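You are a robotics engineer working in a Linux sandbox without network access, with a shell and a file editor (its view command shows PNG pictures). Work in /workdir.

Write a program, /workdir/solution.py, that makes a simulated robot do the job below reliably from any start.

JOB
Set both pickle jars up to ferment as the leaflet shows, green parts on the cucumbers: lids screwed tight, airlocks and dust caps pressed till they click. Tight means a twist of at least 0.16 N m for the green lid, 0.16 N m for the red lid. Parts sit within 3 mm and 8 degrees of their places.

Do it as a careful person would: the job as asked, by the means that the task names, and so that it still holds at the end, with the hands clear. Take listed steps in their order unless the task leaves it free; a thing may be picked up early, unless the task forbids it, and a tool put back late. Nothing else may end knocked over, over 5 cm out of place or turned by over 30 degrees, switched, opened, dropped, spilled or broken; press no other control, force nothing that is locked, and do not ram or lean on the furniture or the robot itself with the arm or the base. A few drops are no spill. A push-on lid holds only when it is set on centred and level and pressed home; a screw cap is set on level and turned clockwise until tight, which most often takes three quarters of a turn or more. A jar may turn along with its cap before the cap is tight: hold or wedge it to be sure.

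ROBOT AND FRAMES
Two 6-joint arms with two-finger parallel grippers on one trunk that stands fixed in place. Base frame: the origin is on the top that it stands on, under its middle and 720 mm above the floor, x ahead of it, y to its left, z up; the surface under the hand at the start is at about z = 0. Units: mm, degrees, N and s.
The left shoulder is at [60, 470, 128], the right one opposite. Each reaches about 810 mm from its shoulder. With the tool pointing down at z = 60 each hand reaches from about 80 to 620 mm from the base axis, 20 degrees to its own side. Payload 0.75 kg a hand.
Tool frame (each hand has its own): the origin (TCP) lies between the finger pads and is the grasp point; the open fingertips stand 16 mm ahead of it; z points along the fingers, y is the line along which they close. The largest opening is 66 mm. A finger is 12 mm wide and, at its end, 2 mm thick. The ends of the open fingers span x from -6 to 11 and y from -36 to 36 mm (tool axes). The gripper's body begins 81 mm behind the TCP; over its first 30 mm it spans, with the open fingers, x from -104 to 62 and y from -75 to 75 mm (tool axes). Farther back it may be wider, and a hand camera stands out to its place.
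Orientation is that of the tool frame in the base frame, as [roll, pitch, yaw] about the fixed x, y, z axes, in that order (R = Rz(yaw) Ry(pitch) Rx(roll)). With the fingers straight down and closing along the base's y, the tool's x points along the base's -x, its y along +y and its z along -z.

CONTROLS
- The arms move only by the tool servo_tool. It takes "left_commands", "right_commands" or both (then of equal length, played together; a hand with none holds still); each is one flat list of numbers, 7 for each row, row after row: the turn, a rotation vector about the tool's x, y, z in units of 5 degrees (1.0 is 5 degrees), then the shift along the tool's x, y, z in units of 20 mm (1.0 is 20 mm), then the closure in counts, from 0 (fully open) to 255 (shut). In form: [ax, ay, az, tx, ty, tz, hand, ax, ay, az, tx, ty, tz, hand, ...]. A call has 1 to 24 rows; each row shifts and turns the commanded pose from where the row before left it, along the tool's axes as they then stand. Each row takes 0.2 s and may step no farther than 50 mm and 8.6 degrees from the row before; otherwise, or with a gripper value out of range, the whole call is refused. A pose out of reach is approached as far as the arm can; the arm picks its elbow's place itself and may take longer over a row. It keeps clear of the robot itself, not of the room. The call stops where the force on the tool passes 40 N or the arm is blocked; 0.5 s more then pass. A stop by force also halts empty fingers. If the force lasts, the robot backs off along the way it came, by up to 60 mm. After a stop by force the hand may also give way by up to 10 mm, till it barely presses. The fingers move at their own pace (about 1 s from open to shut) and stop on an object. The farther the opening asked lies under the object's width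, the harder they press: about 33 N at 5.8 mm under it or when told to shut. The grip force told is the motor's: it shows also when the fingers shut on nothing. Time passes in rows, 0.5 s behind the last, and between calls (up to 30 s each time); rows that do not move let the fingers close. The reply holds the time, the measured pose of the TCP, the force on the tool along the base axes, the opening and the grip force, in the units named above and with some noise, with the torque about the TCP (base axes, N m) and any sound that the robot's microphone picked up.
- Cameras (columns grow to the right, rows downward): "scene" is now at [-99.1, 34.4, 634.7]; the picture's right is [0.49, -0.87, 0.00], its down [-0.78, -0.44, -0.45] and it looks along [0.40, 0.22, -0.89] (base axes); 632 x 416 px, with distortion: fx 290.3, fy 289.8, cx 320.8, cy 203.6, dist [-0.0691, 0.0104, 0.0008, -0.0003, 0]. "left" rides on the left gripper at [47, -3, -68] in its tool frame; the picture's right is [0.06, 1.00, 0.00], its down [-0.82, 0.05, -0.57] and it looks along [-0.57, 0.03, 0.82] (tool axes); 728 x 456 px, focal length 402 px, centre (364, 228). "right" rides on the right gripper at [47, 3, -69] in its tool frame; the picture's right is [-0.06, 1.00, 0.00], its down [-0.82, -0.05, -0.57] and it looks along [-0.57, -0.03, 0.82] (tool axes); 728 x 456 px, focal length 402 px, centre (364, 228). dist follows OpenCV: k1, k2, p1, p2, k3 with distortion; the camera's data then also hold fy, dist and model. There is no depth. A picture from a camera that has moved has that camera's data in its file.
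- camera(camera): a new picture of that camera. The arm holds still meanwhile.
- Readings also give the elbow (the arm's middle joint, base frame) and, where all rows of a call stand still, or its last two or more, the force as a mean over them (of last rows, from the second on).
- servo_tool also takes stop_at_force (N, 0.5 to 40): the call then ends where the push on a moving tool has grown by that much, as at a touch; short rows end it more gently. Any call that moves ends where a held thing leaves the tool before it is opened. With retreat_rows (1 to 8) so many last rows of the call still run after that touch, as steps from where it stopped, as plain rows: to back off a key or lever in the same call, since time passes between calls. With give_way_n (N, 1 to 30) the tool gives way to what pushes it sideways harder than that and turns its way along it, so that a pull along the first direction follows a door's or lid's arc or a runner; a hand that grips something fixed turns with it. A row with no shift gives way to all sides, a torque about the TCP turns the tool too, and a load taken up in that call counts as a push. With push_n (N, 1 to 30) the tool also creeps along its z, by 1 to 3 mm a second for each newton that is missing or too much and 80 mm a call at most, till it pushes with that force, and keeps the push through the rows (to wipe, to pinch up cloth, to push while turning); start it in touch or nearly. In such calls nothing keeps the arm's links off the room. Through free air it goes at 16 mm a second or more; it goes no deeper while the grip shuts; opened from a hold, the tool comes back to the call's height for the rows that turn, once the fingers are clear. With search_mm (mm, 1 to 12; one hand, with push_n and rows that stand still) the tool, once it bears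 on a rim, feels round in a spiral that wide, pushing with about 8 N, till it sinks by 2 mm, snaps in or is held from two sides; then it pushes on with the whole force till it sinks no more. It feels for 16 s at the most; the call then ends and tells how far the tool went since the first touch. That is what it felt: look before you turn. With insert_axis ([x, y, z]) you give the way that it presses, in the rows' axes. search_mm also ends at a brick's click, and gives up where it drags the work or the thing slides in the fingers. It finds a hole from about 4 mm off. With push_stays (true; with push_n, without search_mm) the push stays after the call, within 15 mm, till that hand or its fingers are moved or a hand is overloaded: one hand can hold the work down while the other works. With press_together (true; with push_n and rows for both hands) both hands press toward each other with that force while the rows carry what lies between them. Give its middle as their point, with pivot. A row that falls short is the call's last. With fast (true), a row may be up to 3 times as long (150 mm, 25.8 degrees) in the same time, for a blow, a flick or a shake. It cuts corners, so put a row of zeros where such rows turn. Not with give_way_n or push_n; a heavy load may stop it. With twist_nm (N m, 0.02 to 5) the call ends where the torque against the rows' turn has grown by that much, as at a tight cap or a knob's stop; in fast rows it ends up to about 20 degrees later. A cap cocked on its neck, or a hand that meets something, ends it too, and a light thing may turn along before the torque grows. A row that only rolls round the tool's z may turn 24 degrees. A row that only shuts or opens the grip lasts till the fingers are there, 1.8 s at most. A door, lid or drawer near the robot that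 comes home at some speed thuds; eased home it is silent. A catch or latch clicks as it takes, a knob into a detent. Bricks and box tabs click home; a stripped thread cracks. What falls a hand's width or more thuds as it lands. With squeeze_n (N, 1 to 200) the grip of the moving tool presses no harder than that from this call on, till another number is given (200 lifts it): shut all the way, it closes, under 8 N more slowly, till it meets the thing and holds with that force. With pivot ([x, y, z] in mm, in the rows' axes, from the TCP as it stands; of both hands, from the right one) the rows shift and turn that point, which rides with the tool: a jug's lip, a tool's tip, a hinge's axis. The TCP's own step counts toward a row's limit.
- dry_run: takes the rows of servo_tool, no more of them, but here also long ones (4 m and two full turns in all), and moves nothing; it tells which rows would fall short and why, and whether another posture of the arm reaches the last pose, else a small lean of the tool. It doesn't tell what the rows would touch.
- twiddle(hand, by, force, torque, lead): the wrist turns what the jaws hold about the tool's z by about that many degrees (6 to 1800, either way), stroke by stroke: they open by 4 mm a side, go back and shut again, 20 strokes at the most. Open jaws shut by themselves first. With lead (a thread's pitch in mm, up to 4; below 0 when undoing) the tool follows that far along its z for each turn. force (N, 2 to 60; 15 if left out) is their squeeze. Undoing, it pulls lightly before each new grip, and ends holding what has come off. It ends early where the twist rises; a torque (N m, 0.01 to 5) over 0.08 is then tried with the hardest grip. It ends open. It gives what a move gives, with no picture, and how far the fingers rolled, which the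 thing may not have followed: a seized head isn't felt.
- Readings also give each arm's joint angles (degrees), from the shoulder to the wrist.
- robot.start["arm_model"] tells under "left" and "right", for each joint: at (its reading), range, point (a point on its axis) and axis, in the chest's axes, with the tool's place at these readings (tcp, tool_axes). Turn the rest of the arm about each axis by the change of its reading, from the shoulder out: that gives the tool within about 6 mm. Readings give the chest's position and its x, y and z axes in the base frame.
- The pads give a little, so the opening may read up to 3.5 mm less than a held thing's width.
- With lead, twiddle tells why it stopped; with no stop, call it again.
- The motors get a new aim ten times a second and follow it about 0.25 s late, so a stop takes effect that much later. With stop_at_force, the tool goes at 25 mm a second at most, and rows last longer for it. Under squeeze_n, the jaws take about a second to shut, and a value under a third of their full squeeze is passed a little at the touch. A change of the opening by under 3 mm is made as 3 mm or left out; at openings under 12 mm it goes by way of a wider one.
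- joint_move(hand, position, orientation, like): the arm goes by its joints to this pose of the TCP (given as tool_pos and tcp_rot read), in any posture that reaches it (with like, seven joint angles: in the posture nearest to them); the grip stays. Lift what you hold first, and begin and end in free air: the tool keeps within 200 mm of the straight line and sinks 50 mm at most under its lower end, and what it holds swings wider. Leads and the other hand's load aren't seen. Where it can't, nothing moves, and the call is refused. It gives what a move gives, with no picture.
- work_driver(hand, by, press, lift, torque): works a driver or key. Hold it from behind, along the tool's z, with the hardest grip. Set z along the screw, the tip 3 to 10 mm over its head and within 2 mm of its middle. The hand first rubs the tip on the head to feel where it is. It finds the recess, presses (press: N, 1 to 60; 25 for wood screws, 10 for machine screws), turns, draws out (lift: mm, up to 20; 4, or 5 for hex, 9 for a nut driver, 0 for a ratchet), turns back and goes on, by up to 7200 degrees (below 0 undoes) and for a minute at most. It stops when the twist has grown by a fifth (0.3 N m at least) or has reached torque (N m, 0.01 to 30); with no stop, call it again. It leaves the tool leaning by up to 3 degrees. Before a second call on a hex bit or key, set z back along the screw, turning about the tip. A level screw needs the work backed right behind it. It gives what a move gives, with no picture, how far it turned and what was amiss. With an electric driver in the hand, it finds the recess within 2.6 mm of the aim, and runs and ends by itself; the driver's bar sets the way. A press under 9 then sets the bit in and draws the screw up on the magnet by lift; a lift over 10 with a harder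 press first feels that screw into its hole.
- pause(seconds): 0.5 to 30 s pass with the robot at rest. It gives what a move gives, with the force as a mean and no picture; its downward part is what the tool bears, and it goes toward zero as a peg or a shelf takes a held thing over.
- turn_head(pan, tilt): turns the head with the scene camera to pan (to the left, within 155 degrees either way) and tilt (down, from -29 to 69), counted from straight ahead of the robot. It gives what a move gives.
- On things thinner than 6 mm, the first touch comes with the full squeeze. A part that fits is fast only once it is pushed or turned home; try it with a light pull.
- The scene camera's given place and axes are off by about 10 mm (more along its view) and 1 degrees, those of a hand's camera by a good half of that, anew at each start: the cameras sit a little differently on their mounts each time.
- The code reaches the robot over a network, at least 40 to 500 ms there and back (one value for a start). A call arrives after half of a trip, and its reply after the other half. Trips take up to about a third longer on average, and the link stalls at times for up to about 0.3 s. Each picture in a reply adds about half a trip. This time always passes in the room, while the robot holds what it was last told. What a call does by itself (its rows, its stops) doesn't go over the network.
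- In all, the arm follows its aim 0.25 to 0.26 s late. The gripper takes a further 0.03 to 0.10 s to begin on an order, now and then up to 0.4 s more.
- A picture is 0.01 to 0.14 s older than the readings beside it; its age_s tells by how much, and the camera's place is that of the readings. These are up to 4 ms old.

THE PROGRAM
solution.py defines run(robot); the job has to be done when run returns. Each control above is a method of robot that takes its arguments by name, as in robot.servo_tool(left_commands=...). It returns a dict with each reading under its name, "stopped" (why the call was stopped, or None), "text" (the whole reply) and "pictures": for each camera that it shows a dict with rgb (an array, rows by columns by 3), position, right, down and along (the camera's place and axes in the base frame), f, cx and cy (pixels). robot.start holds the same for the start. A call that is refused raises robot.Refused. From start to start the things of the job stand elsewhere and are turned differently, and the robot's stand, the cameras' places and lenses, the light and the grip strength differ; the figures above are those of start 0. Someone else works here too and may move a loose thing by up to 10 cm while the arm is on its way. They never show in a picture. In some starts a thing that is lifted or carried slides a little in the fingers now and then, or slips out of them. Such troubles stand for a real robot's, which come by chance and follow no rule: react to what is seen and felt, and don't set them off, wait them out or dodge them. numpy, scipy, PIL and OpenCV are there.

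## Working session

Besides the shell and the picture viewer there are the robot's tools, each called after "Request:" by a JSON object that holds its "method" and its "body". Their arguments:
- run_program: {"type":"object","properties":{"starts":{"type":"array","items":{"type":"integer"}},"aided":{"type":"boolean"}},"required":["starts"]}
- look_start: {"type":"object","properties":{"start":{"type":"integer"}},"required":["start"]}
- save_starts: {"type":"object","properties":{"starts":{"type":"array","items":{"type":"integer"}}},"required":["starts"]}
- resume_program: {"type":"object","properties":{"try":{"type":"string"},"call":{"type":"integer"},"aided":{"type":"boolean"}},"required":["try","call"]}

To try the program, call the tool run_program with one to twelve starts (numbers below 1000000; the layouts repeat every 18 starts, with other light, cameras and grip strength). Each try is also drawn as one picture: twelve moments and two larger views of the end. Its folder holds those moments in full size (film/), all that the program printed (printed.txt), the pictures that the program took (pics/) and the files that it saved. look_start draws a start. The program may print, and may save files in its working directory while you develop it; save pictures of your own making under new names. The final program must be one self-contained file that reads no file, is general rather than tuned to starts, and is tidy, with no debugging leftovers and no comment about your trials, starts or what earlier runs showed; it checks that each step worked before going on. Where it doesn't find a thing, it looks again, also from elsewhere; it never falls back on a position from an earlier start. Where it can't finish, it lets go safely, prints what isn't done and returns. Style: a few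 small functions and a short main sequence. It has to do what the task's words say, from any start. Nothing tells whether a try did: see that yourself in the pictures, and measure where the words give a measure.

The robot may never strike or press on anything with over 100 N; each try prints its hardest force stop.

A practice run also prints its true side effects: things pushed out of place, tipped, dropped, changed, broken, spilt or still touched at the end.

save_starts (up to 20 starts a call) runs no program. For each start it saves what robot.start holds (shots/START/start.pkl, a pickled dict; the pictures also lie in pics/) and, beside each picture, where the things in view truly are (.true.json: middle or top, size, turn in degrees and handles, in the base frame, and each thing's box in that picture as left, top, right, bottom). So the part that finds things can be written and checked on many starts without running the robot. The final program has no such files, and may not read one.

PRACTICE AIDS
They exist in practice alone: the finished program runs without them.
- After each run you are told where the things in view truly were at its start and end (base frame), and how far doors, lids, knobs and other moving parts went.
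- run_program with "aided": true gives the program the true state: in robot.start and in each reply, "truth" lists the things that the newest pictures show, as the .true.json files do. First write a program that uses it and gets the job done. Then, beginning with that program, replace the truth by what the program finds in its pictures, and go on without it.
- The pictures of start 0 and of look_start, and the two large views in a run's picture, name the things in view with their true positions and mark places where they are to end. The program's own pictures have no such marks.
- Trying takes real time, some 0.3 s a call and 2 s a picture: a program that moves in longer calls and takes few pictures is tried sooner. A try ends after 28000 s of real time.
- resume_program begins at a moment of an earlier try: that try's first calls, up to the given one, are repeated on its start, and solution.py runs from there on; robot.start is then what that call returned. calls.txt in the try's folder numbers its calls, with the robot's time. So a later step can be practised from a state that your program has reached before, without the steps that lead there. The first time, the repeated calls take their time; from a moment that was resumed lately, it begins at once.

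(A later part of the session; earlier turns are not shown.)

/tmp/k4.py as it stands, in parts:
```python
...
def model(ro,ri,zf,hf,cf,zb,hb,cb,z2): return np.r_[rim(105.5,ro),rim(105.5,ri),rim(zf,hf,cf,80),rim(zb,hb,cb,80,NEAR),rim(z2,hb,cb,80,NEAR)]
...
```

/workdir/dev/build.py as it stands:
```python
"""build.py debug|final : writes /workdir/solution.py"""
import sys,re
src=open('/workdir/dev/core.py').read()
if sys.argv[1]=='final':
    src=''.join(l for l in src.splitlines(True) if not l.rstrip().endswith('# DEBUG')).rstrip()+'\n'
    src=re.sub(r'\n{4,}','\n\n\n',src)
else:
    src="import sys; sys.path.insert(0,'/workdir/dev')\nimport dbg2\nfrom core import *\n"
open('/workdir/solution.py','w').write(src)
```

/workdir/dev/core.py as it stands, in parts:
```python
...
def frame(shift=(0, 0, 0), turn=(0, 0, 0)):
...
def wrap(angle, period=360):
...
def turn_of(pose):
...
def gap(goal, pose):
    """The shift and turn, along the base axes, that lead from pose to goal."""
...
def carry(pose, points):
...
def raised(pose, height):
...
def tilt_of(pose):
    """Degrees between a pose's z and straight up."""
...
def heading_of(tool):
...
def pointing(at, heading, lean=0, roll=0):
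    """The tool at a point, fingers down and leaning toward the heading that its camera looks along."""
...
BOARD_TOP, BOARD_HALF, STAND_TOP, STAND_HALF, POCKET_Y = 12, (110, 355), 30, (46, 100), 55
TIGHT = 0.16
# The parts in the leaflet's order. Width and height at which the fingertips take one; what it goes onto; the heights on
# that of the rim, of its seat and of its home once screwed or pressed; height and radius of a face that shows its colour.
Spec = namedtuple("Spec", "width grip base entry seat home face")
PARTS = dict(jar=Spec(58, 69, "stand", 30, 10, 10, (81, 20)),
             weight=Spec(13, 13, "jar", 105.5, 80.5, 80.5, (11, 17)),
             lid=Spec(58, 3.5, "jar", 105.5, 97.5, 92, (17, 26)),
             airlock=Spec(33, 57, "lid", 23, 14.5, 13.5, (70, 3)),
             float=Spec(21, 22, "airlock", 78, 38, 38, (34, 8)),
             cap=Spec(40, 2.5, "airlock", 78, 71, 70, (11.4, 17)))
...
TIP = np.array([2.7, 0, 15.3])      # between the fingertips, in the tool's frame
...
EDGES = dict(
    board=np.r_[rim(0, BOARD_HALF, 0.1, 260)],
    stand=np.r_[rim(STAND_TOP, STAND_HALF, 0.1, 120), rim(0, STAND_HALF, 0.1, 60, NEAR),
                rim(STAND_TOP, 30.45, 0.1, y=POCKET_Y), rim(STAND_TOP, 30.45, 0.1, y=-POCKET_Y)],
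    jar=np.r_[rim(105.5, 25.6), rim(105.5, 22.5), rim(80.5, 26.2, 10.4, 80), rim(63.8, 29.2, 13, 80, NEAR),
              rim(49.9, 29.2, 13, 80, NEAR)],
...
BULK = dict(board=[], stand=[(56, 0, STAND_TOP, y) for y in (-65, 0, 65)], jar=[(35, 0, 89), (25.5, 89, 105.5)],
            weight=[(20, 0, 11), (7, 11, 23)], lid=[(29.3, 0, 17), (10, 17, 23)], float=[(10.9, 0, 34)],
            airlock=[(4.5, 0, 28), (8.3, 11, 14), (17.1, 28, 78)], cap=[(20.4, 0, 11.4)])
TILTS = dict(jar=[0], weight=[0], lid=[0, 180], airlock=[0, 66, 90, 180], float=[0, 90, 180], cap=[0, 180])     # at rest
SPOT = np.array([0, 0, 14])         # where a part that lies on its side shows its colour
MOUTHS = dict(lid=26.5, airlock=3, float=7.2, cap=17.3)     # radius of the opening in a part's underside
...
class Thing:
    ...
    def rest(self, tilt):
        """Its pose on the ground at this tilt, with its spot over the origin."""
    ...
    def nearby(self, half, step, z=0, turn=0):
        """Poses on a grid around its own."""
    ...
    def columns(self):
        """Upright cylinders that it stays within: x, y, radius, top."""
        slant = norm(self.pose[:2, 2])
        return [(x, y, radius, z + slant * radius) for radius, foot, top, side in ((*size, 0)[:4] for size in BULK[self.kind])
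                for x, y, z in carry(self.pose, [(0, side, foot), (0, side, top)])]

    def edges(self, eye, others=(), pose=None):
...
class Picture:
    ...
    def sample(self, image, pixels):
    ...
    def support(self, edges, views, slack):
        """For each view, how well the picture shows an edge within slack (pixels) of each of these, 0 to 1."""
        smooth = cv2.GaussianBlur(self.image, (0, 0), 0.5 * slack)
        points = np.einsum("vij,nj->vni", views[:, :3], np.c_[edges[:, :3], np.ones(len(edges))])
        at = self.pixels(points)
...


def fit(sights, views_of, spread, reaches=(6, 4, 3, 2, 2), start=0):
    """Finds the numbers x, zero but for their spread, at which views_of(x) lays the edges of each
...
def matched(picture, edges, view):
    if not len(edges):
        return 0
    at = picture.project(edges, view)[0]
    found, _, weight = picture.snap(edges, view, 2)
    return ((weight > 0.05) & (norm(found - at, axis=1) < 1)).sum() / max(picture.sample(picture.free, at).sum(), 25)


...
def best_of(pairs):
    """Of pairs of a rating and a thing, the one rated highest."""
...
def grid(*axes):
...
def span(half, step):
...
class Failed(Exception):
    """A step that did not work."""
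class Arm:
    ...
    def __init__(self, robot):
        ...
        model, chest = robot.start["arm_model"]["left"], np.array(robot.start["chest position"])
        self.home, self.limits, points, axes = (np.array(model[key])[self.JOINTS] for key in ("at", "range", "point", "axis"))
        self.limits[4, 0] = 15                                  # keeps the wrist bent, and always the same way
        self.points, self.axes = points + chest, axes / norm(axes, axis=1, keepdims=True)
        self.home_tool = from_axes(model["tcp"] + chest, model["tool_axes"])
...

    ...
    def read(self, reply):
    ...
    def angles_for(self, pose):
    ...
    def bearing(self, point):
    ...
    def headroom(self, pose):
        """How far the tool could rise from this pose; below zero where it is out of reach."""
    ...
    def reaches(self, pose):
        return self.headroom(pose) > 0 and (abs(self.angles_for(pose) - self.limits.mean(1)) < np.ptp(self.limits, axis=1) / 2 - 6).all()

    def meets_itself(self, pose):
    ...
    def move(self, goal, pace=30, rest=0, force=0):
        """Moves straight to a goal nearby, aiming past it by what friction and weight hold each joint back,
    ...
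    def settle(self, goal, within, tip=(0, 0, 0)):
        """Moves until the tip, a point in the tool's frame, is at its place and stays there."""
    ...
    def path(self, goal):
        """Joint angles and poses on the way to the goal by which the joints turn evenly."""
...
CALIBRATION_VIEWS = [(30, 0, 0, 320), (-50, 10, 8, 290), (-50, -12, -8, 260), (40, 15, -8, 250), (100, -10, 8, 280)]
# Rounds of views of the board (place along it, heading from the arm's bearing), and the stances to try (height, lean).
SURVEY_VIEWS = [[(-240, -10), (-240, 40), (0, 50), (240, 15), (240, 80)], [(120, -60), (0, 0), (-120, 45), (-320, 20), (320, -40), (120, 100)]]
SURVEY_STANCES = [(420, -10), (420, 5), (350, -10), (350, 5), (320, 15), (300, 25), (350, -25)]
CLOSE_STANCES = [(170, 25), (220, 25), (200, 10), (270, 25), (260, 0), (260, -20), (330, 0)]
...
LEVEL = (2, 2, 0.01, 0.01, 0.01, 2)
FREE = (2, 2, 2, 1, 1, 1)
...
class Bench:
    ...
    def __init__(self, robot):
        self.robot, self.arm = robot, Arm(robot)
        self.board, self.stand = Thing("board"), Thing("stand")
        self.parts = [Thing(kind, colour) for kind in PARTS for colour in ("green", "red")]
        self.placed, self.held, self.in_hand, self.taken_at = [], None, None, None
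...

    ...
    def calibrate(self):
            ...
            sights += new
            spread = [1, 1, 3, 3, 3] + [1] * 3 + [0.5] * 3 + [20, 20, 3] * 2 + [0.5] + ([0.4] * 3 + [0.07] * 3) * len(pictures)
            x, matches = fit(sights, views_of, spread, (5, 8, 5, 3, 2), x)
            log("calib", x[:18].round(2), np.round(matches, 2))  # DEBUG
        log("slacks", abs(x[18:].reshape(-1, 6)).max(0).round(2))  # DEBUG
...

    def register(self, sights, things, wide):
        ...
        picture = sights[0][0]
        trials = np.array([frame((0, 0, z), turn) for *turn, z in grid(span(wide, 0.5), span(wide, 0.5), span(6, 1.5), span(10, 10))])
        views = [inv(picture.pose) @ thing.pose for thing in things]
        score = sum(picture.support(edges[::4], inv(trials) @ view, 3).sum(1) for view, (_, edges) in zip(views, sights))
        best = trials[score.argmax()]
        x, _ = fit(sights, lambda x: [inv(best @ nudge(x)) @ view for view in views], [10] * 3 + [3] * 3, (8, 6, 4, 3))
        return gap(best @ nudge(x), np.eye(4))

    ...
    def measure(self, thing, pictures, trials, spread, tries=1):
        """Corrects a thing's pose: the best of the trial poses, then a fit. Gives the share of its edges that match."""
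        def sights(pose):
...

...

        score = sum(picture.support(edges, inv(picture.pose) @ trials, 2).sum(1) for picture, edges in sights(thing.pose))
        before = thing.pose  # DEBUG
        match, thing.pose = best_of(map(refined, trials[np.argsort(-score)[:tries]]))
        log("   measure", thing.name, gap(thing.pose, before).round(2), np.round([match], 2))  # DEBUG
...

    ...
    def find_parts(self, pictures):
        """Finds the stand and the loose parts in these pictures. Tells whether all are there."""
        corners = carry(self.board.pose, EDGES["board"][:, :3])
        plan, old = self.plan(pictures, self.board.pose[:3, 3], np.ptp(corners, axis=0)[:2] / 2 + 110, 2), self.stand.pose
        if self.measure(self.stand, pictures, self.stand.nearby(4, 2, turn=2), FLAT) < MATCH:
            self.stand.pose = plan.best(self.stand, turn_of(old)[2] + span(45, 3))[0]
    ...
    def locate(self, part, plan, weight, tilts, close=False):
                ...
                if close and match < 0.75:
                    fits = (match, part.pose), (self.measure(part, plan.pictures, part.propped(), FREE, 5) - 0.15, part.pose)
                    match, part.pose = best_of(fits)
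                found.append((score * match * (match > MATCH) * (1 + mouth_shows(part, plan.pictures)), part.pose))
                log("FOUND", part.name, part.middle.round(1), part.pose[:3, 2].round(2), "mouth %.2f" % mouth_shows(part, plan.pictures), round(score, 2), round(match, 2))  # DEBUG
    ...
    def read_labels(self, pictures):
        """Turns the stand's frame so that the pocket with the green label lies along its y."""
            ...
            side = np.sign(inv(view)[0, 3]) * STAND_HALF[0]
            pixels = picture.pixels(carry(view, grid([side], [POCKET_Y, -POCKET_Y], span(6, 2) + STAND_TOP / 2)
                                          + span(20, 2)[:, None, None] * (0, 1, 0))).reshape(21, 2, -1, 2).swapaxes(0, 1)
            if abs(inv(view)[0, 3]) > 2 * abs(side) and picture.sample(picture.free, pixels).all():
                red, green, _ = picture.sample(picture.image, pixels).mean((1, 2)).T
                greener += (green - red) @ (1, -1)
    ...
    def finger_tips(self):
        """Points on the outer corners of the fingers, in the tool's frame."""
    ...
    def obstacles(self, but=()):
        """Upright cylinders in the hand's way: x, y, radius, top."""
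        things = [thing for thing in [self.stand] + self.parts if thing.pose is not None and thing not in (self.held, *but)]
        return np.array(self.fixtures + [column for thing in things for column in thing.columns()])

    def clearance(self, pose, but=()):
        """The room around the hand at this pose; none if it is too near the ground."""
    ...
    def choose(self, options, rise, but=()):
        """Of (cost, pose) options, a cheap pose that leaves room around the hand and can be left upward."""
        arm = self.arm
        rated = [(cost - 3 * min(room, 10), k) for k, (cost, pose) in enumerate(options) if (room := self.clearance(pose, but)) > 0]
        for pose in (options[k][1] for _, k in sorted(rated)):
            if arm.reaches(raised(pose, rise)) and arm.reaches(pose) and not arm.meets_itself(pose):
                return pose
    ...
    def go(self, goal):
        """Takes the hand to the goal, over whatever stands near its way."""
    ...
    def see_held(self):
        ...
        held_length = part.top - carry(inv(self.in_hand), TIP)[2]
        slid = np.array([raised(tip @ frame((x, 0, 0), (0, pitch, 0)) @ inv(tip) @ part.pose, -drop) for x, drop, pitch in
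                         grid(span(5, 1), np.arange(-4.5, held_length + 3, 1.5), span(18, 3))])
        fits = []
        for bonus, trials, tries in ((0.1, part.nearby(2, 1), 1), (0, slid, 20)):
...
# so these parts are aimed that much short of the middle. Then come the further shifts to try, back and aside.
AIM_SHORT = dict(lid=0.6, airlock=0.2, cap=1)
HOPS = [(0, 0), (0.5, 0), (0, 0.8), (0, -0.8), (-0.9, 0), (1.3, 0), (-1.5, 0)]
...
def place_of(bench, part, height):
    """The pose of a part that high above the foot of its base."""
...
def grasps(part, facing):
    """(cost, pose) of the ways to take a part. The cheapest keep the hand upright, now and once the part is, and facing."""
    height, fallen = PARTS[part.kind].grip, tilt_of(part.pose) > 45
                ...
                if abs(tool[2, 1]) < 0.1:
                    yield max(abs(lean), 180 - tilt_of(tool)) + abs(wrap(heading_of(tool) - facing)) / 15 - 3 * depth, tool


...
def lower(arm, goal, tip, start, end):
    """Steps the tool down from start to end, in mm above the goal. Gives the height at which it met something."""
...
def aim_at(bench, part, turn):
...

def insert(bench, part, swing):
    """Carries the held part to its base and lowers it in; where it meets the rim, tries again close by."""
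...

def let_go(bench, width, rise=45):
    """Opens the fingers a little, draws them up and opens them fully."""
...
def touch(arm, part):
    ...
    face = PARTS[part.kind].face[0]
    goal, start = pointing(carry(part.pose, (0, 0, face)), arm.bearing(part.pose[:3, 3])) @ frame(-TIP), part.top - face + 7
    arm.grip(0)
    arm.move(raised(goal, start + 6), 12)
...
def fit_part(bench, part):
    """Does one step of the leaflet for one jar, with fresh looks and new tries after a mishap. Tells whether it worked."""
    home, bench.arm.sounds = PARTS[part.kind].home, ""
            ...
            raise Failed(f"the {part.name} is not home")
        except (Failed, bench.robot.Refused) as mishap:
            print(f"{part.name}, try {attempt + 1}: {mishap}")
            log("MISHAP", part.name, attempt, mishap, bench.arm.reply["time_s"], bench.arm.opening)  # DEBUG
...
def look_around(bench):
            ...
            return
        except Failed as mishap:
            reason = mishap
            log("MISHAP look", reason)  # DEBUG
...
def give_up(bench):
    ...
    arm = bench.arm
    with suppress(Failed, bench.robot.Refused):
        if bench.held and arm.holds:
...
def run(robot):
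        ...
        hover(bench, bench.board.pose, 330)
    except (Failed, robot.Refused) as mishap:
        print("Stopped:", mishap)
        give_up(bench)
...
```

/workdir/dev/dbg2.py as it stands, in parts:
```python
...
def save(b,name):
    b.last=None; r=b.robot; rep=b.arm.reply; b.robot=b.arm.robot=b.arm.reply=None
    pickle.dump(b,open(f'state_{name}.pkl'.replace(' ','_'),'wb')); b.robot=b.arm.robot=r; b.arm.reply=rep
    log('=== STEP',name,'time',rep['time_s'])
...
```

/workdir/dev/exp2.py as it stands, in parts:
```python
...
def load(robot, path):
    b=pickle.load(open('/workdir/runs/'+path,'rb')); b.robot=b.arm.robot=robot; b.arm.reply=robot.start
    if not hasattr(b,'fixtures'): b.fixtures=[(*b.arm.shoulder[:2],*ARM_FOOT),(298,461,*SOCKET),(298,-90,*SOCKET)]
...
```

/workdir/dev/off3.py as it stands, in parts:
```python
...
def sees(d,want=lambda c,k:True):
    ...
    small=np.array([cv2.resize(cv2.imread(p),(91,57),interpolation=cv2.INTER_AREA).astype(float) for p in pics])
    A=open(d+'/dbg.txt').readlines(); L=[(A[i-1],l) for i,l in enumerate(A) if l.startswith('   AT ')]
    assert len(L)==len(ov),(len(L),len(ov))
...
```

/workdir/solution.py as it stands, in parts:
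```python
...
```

```bash
cd /workdir; cp dev/core.py dev/core_046.py; python - <<'E'
p='/workdir/dev/core.py'; s=open(p).read()
def rep(a,b):
    global s
    assert s.count(a)==1,(s.count(a),a); s=s.replace(a,b)
rep('''# The parts in the leaflet's order. Width and height at which the fingertips take one; what it goes onto; the heights on
# that of the rim, of its seat and of its home once screwed or pressed; height and radius of a face that shows its colour.
''','''# The parts in the leaflet's order: the width and height at which the fingertips take one; the base it goes onto;
# the heights on that base of the rim, of the part's seat, and of its home once screwed or pressed;
# the height and radius of a face that shows its colour.
''')
rep('''TILTS = dict(jar=[0], weight=[0], lid=[0, 180], airlock=[0, 66, 90, 180], float=[0, 90, 180], cap=[0, 180])     # at rest
''','''# The tilts at which a part can come to rest.
TILTS = dict(jar=[0], weight=[0], lid=[0, 180], airlock=[0, 66, 90, 180], float=[0, 90, 180], cap=[0, 180])
''')
rep('''        return [(x, y, radius, z + slant * radius) for radius, foot, top, side in ((*size, 0)[:4] for size in BULK[self.kind])
''','''        return [(x, y, radius, z + slant * radius)
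                for radius, foot, top, side in ((*size, 0)[:4] for size in BULK[self.kind])
''')
rep('''        smooth = cv2.GaussianBlur(self.image, (0, 0), 0.5 * slack)
''','''        if not len(edges):
            return np.zeros((len(views), 0))
        smooth = cv2.GaussianBlur(self.image, (0, 0), 0.5 * slack)
''')
rep('''        self.home, self.limits, points, axes = (np.array(model[key])[self.JOINTS] for key in ("at", "range", "point", "axis"))
''','''        self.home, self.limits, points, axes = (np.array(model[key])[self.JOINTS]
                                                for key in ("at", "range", "point", "axis"))
''')
rep('''        return self.headroom(pose) > 0 and (abs(self.angles_for(pose) - self.limits.mean(1)) < np.ptp(self.limits, axis=1) / 2 - 6).all()
''','''        middles, halves = self.limits.mean(1), np.ptp(self.limits, axis=1) / 2
        return self.headroom(pose) > 0 and (abs(self.angles_for(pose) - middles) < halves - 6).all()
''')
rep('''(240, 80)], [(120, -60)''','''(240, 80)],
                [(120, -60)''')
rep('''            spread = [1, 1, 3, 3, 3] + [1] * 3 + [0.5] * 3 + [20, 20, 3] * 2 + [0.5] + ([0.4] * 3 + [0.07] * 3) * len(pictures)
            x, matches = fit(sights, views_of, spread, (5, 8, 5, 3, 2), x)
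''','''            x, matches = fit(sights, views_of, CALIBRATION_SPREAD + VIEW_SPREAD * len(pictures), (5, 8, 5, 3, 2), x)
''')
rep('''# Rounds of views of the board''','''# How far the calibration may move five joints, the camera's mount, the stand and the board, their height; each view.
CALIBRATION_SPREAD = [1, 1, 3, 3, 3] + [1, 1, 1, 0.5, 0.5, 0.5] + [20, 20, 3] * 2 + [0.5]
VIEW_SPREAD = [0.4, 0.4, 0.4, 0.07, 0.07, 0.07]
# Rounds of views of the board''')
rep('''        trials = np.array([frame((0, 0, z), turn) for *turn, z in grid(span(wide, 0.5), span(wide, 0.5), span(6, 1.5), span(10, 10))])
''','''        changes = grid(span(wide, 0.5), span(wide, 0.5), span(6, 1.5), span(10, 10))
        trials = np.array([frame((0, 0, z), turn) for *turn, z in changes])
''')
rep('''        score = sum(picture.support(edges[::4], inv(trials) @ view, 3).sum(1) for view, (_, edges) in zip(views, sights))
''','''        score = sum(picture.support(edges[::4], inv(trials) @ view, 3).sum(1)
                    for view, (_, edges) in zip(views, sights))
''')
rep('''        score = sum(picture.support(edges, inv(picture.pose) @ trials, 2).sum(1) for picture, edges in sights(thing.pose))
''','''        score = sum(picture.support(edges, inv(picture.pose) @ trials, 2).sum(1)
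                    for picture, edges in sights(thing.pose))
''')
rep('''        corners = carry(self.board.pose, EDGES["board"][:, :3])
        plan, old = self.plan(pictures, self.board.pose[:3, 3], np.ptp(corners, axis=0)[:2] / 2 + 110, 2), self.stand.pose
''','''        size = np.ptp(carry(self.board.pose, EDGES["board"][:, :3]), axis=0)[:2]
        plan, old = self.plan(pictures, self.board.pose[:3, 3], size / 2 + 110, 2), self.stand.pose
''')
rep('''                    fits = (match, part.pose), (self.measure(part, plan.pictures, part.propped(), FREE, 5) - 0.15, part.pose)
                    match, part.pose = best_of(fits)
''','''                    flat = match, part.pose
                    propped = self.measure(part, plan.pictures, part.propped(), FREE, 5) - 0.15, part.pose
                    match, part.pose = best_of((flat, propped))
''')
rep('''            pixels = picture.pixels(carry(view, grid([side], [POCKET_Y, -POCKET_Y], span(6, 2) + STAND_TOP / 2)
                                          + span(20, 2)[:, None, None] * (0, 1, 0))).reshape(21, 2, -1, 2).swapaxes(0, 1)
''','''            labels = [grid([side], span(20, 2) + y, span(6, 2) + STAND_TOP / 2) for y in (POCKET_Y, -POCKET_Y)]
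            pixels = picture.pixels(carry(view, labels))
''')
rep('''picture.sample(picture.image, pixels).mean((1, 2)).T''','''picture.sample(picture.image, pixels).mean(1).T''')
rep('''        things = [thing for thing in [self.stand] + self.parts if thing.pose is not None and thing not in (self.held, *but)]
        return np.array(self.fixtures + [column for thing in things for column in thing.columns()])
''','''        things = [thing for thing in [self.stand] + self.parts if thing not in (self.held, *but)]
        return np.array(self.fixtures + [column for thing in things if thing.pose is not None
                                         for column in thing.columns()])
''')
rep('''        rated = [(cost - 3 * min(room, 10), k) for k, (cost, pose) in enumerate(options) if (room := self.clearance(pose, but)) > 0]
''','''        rated = [(cost - 3 * min(room, 10), k) for k, (cost, pose) in enumerate(options)
                 if (room := self.clearance(pose, but)) > 0]
''')
rep('''        slid = np.array([raised(tip @ frame((x, 0, 0), (0, pitch, 0)) @ inv(tip) @ part.pose, -drop) for x, drop, pitch in
                         grid(span(5, 1), np.arange(-4.5, held_length + 3, 1.5), span(18, 3))])
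''','''        slid = np.array([raised(tip @ frame((x, 0, 0), (0, pitch, 0)) @ inv(tip) @ part.pose, -drop)
                         for x, drop, pitch in grid(span(5, 1), np.arange(-4.5, held_length + 3, 1.5), span(18, 3))])
''')
rep('''    """(cost, pose) of the ways to take a part. The cheapest keep the hand upright, now and once the part is, and facing."""''',
'''    """(cost, pose) of the ways to take a part. The cheapest keep the hand upright throughout, and facing that way."""''')
rep('''                    yield max(abs(lean), 180 - tilt_of(tool)) + abs(wrap(heading_of(tool) - facing)) / 15 - 3 * depth, tool
''','''                    slant, turn = max(abs(lean), 180 - tilt_of(tool)), abs(wrap(heading_of(tool) - facing))
                    yield slant + turn / 15 - 3 * depth, tool
''')
rep('''    goal, start = pointing(carry(part.pose, (0, 0, face)), arm.bearing(part.pose[:3, 3])) @ frame(-TIP), part.top - face + 7
''','''    goal = pointing(carry(part.pose, (0, 0, face)), arm.bearing(part.pose[:3, 3])) @ frame(-TIP)
    start = part.top - face + 7
''')
rep('''    """Does one step of the leaflet for one jar, with fresh looks and new tries after a mishap. Tells whether it worked."""''',
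'''    """Does one step of the leaflet for one jar, with new looks and tries after a mishap. Tells whether it worked."""''')
rep("AIM_SHORT = dict(lid=0.6, airlock=0.2, cap=1)","AIM_SHORT = dict(lid=0.6, airlock=0.2, cap=1.1)")
i=s.index('def insert(bench, part, swing):'); j=s.index('def let_go(')
s=s[:i]+'''def seating(bench, part, swing):
    """The tool's pose that seats the held part with room around the hand. A jar is turned as little as it can be."""
    spec, options = PARTS[part.kind], []
    seat = place_of(bench, part, spec.seat)
    facing = bench.arm.bearing(seat[:3, 3]) + swing
    for turn in range(0, 360, 90 if part.kind == "jar" else 10):
        pose = seat @ frame(turn=(0, 0, turn))
        tool = pose @ inv(bench.in_hand)
        cost = turn_of(pose @ inv(part.pose))[2] if part.kind == "jar" else wrap(heading_of(tool) - facing)
        options.append((abs(cost) / 10, tool))
    stack = [bench.stand] + [other for other in bench.placed if other.colour == part.colour]
    return bench.choose(options, spec.entry - spec.seat + 20, stack)


def hangs_in(bench, part, turn, aim, depth):
    """Lowers the float into its cup as far as the fingers can follow, and centres it. Tells whether it went in."""
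    arm, fingers = bench.arm, carry(inv(bench.in_hand), bench.finger_tips())
    end = depth + 1.5 - fingers[norm(fingers[:, :2], axis=1) < 32, 2].min()
    met = lower(arm, aim, bench.in_hand[:3, 3], depth + 7, end)
    if met is not None and met > end + 4:
        return False
    goal, seen = aim_at(bench, part, turn)
    if not seen:
        raise Failed("the airlock is not where it should be")
    arm.settle(raised(goal, end if met is None else met + 1), 0.4, bench.in_hand[:3, 3])
    return True


def goes_in(bench, part, goal, aim, depth):
    """Lowers the held part until it meets something, and levels a cap. Tells whether that was its seat."""
    arm, tip = bench.arm, bench.in_hand[:3, 3]
    met = lower(arm, aim, tip, depth + 7, -7)
    if met is None:
        raise Failed(f"the {part.name} meets nothing at its place")
    if met > min(depth / 2, 4):
        return False
    if part.kind == "cap":
        arm.move(frame(gap(arm.pose @ frame(tip), goal @ frame(tip))[:3] * (1, 1, 0)) @ goal, 2, rest=2)
        log("     levelled", gap(arm.pose @ frame(tip), goal @ frame(tip)).round(1), arm.push)  # DEBUG
    return True


def insert(bench, part, swing):
    """Carries the held part to its base and lowers it in; where it meets the rim, tries again close by."""
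    arm, spec, planned = bench.arm, PARTS[part.kind], seating(bench, part, swing)
    depth, turn = spec.entry - spec.seat, inv(place_of(bench, part, spec.seat)) @ planned @ bench.in_hand
    bench.go(raised(planned, depth + 16))
    for back, aside in HOPS:
        goal, tip = aim_at(bench, part, turn)[0], bench.in_hand[:3, 3]
        if norm(gap(goal, planned)[3:]) > 20:
            raise Failed(f"the {part.name} has turned in the fingers")
        shift = np.cross((0, 0, back + AIM_SHORT.get(part.kind, 0)), goal[:3, 1]) + aside * goal[:3, 1]
        aim = frame(shift) @ goal @ frame(tip, (0, -CAP_TILT * (part.kind == "cap"), 0)) @ frame(-tip)
        arm.settle(raised(aim, depth + 7), 0.6, tip)
        if hangs_in(bench, part, turn, aim, depth) if part.kind == "float" else goes_in(bench, part, goal, aim, depth):
            return
        log("   HOP", back, aside)  # DEBUG
        arm.move(raised(goal, depth + 14), 6)
    raise Failed(f"the {part.name} does not go in")


'''+s[j:]
rep("AIM_SHORT = dict(lid=0.6, airlock=0.2, cap=1.1)\n","AIM_SHORT, CAP_TILT = dict(lid=0.6, airlock=0.2, cap=1.1), 7\n")
rep('''        except (Failed, bench.robot.Refused) as mishap:
            print(f"{part.name}, try''','''        except bench.mishaps as mishap:
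            print(f"{part.name}, try''')
rep('''    with suppress(Failed, bench.robot.Refused):''','''    with suppress(*bench.mishaps):''')
rep('''    except (Failed, robot.Refused) as mishap:
        print("Stopped:"''','''    except bench.mishaps as mishap:
        print("Stopped:"''')
rep('''        except Failed as mishap:
            reason = mishap''','''        except bench.mishaps as mishap:
            reason = mishap''')
rep('''        self.board, self.stand = Thing("board"), Thing("stand")
''','''        self.mishaps = Failed, robot.Refused, cv2.error, ValueError     # the last two: a fit with nothing to go by
        self.board, self.stand = Thing("board"), Thing("stand")
''')
open(p,'w').write(s)
E
grep -v "# DEBUG" dev/core.py | awk 'length>120{print NR": "length": "$0}' | cut -c1-170; sed -i 's/r=b.robot; rep=b.arm.reply; b.robot=b.arm.robot=b.arm.reply=None/r=b.robot; rep=b.arm.reply; mis=getattr(b,"mishaps",None); b.mishaps=b.robot=b.arm.robot=b.arm.reply=None/; s/b.robot=b.arm.robot=r; b.arm.reply=rep/b.robot=b.arm.robot=r; b.arm.reply=rep; b.mishaps=mis/' dev/dbg2.py; sed -i 's/b.arm.reply=robot.start$/b.arm.reply=robot.start; b.mishaps=(Failed,robot.Refused)/' dev/exp2.py; cat /tmp/sv.py | head -30; python -m pyflakes dev/core.py 2>&1 | head
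```

```text
import sys; sys.path.insert(0,'/workdir/dev')
from off3 import *
import collections
T=collections.defaultdict(list)
def lg(*a):
    if a[0]=='FOUND': T[a[1].split()[-1],round(a[3][2])].append(a[-2]*a[-1])
core.log=lg
for d in sorted(glob.glob('/workdir/runs/02[345]_*'))[int(sys.argv[1])::2]:
    b=pickle.load(open(d+'/state_green_jar.pkl','rb')); old={p.name:p.pose for p in b.parts}
    pics=sorted(glob.glob(d+'/pics/*_left.png'),key=lambda f:int(f.split('/')[-1].split('_')[0]))
    pics=[p for p in pics if '/000_' not in p][1:11]
    ok=b.find_parts([load_pic(b,p,66) for p in pics])
    print(d[-3:],ok,max(norm(p.pose[:3,3]-old[p.name][:3,3]) for p in b.parts if p.pose is not None).round(1),end='; ')
print({k:(len(v),np.round(min(v),2),np.round(max(v),2)) for k,v in T.items()})
python3.13: No module named pyflakes
```

```bash
cd /workdir; cat > /tmp/lab.py <<'E'
import sys; sys.path.insert(0,'/workdir/dev')
from off3 import *
core.log=lambda *a: print(*a,end=' | ') if a[0]=='labels' else None
for d in sorted(glob.glob('/workdir/runs/044_*'))[:3]:
    b=pickle.load(open(d+'/state_green_jar.pkl','rb')); old={p.name:p.pose for p in b.parts}
    pics=sorted(glob.glob(d+'/pics/*_left.png'),key=lambda f:int(f.split('/')[-1].split('_')[0]))
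    pics=[load_pic(b,p,66) for p in [p for p in pics if '/000_' not in p][1:11]]
    b.read_labels(pics[:5]); print([l for l in open(d+'/dbg.txt') if l.startswith('labels')], b.find_parts(pics), max(norm(p.pose[:3,3]-old[p.name][:3,3]) for p in b.parts).round(1))
    t=Thing('airlock','green'); t.pose=frame((0,0,0)); h=Thing('jar'); h.pose=frame((0,0,-5)); b.held=h
    print('hidden', b.measure(t,pics[:1],t.nearby(1.5,0.5),LEVEL), len(t.edges(pics[0].pose[:3,3],[h])))
E
python /tmp/lab.py; python dev/build.py final; python -c "
import ast,builtins
src=open('/workdir/solution.py').read(); t=ast.parse(src)
import symtable
ns={}; exec(compile(src,'s','exec'),ns)
def walk(s):
    for y in s.get_symbols():
        if y.is_global() and y.is_referenced() and y.get_name() not in ns and not hasattr(builtins,y.get_name()): print('UNDEF',y.get_name())
    for c in s.get_children(): walk(c)
walk(symtable.symtable(src,'s','exec'))
used={n.id for n in ast.walk(t) if isinstance(n,ast.Name) and isinstance(n.ctx,ast.Load)}
print('unused',[k for k in ns if k not in used and not k.startswith('__')])
"; grep -n "DEBUG\|log(\|open(" solution.py; wc -l solution.py; tail -22 solution.py
```

```text
labels 76.58654022216797 | ['labels 75.54381561279297\n'] True 1.3
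hidden 0 0
labels 137.38265991210938 | ['labels 141.98334503173828\n'] True 0.7
hidden 0 0
labels 135.31922149658203 | ['labels 136.13561248779297\n'] True 0.4
hidden 0 0
UNDEF y
UNDEF self
unused ['run']
1266 solution.py
    """Lowers what the hand still holds until it rests on something, and lets go."""
    arm = bench.arm
    with suppress(*bench.mishaps):
        if bench.held and arm.holds:
            lower(arm, arm.pose, TIP, 0, -arm.pose[2, 3])
        let_go(bench, arm.opening + 7)


def run(robot):
    bench = Bench(robot)
    to_do = list(bench.parts)
    try:
        look_around(bench)
        for part in bench.parts:
            is_next = part is next(other for other in to_do if other.colour == part.colour)
            if is_next and fit_part(bench, part):
                to_do.remove(part)
        hover(bench, bench.board.pose, 330)
    except bench.mishaps as mishap:
        print("Stopped:", mishap)
        give_up(bench)
    print("Not done: " + ", ".join(part.name for part in to_do) if to_do else "Both jars are set up.")
```

```bash
cd /workdir; cat > dev/chk.py <<'E'
import ast,builtins,dis,types
src=open('/workdir/solution.py').read(); ns={}; code=compile(src,'s','exec'); exec(code,ns)
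def walk(c):
    for i in dis.get_instructions(c):
        if i.opname=='LOAD_GLOBAL' and i.argval not in ns and not hasattr(builtins,i.argval): print('UNDEF',i.argval,c.co_qualname,i.positions.lineno)
    for k in c.co_consts:
        if isinstance(k,types.CodeType): walk(k)
walk(code); print('checked; longest line',max(map(len,src.splitlines())))
E
python dev/chk.py; python - <<'E'
import symtable
def walk(s,p):
    for y in s.get_symbols():
        if y.is_global() and y.get_name() in ('self','y'): print(p+[s.get_name()],y.get_name(),s.get_lineno())
    for c in s.get_children(): walk(c,p+[s.get_name()])
walk(symtable.symtable(open('/workdir/solution.py').read(),'s','exec'),[])
E
cp dev/core.py dev/core_047.py
```

```text
checked; longest line 120
['top'] y 0
['top', 'Thing', 'top'] self 164
```

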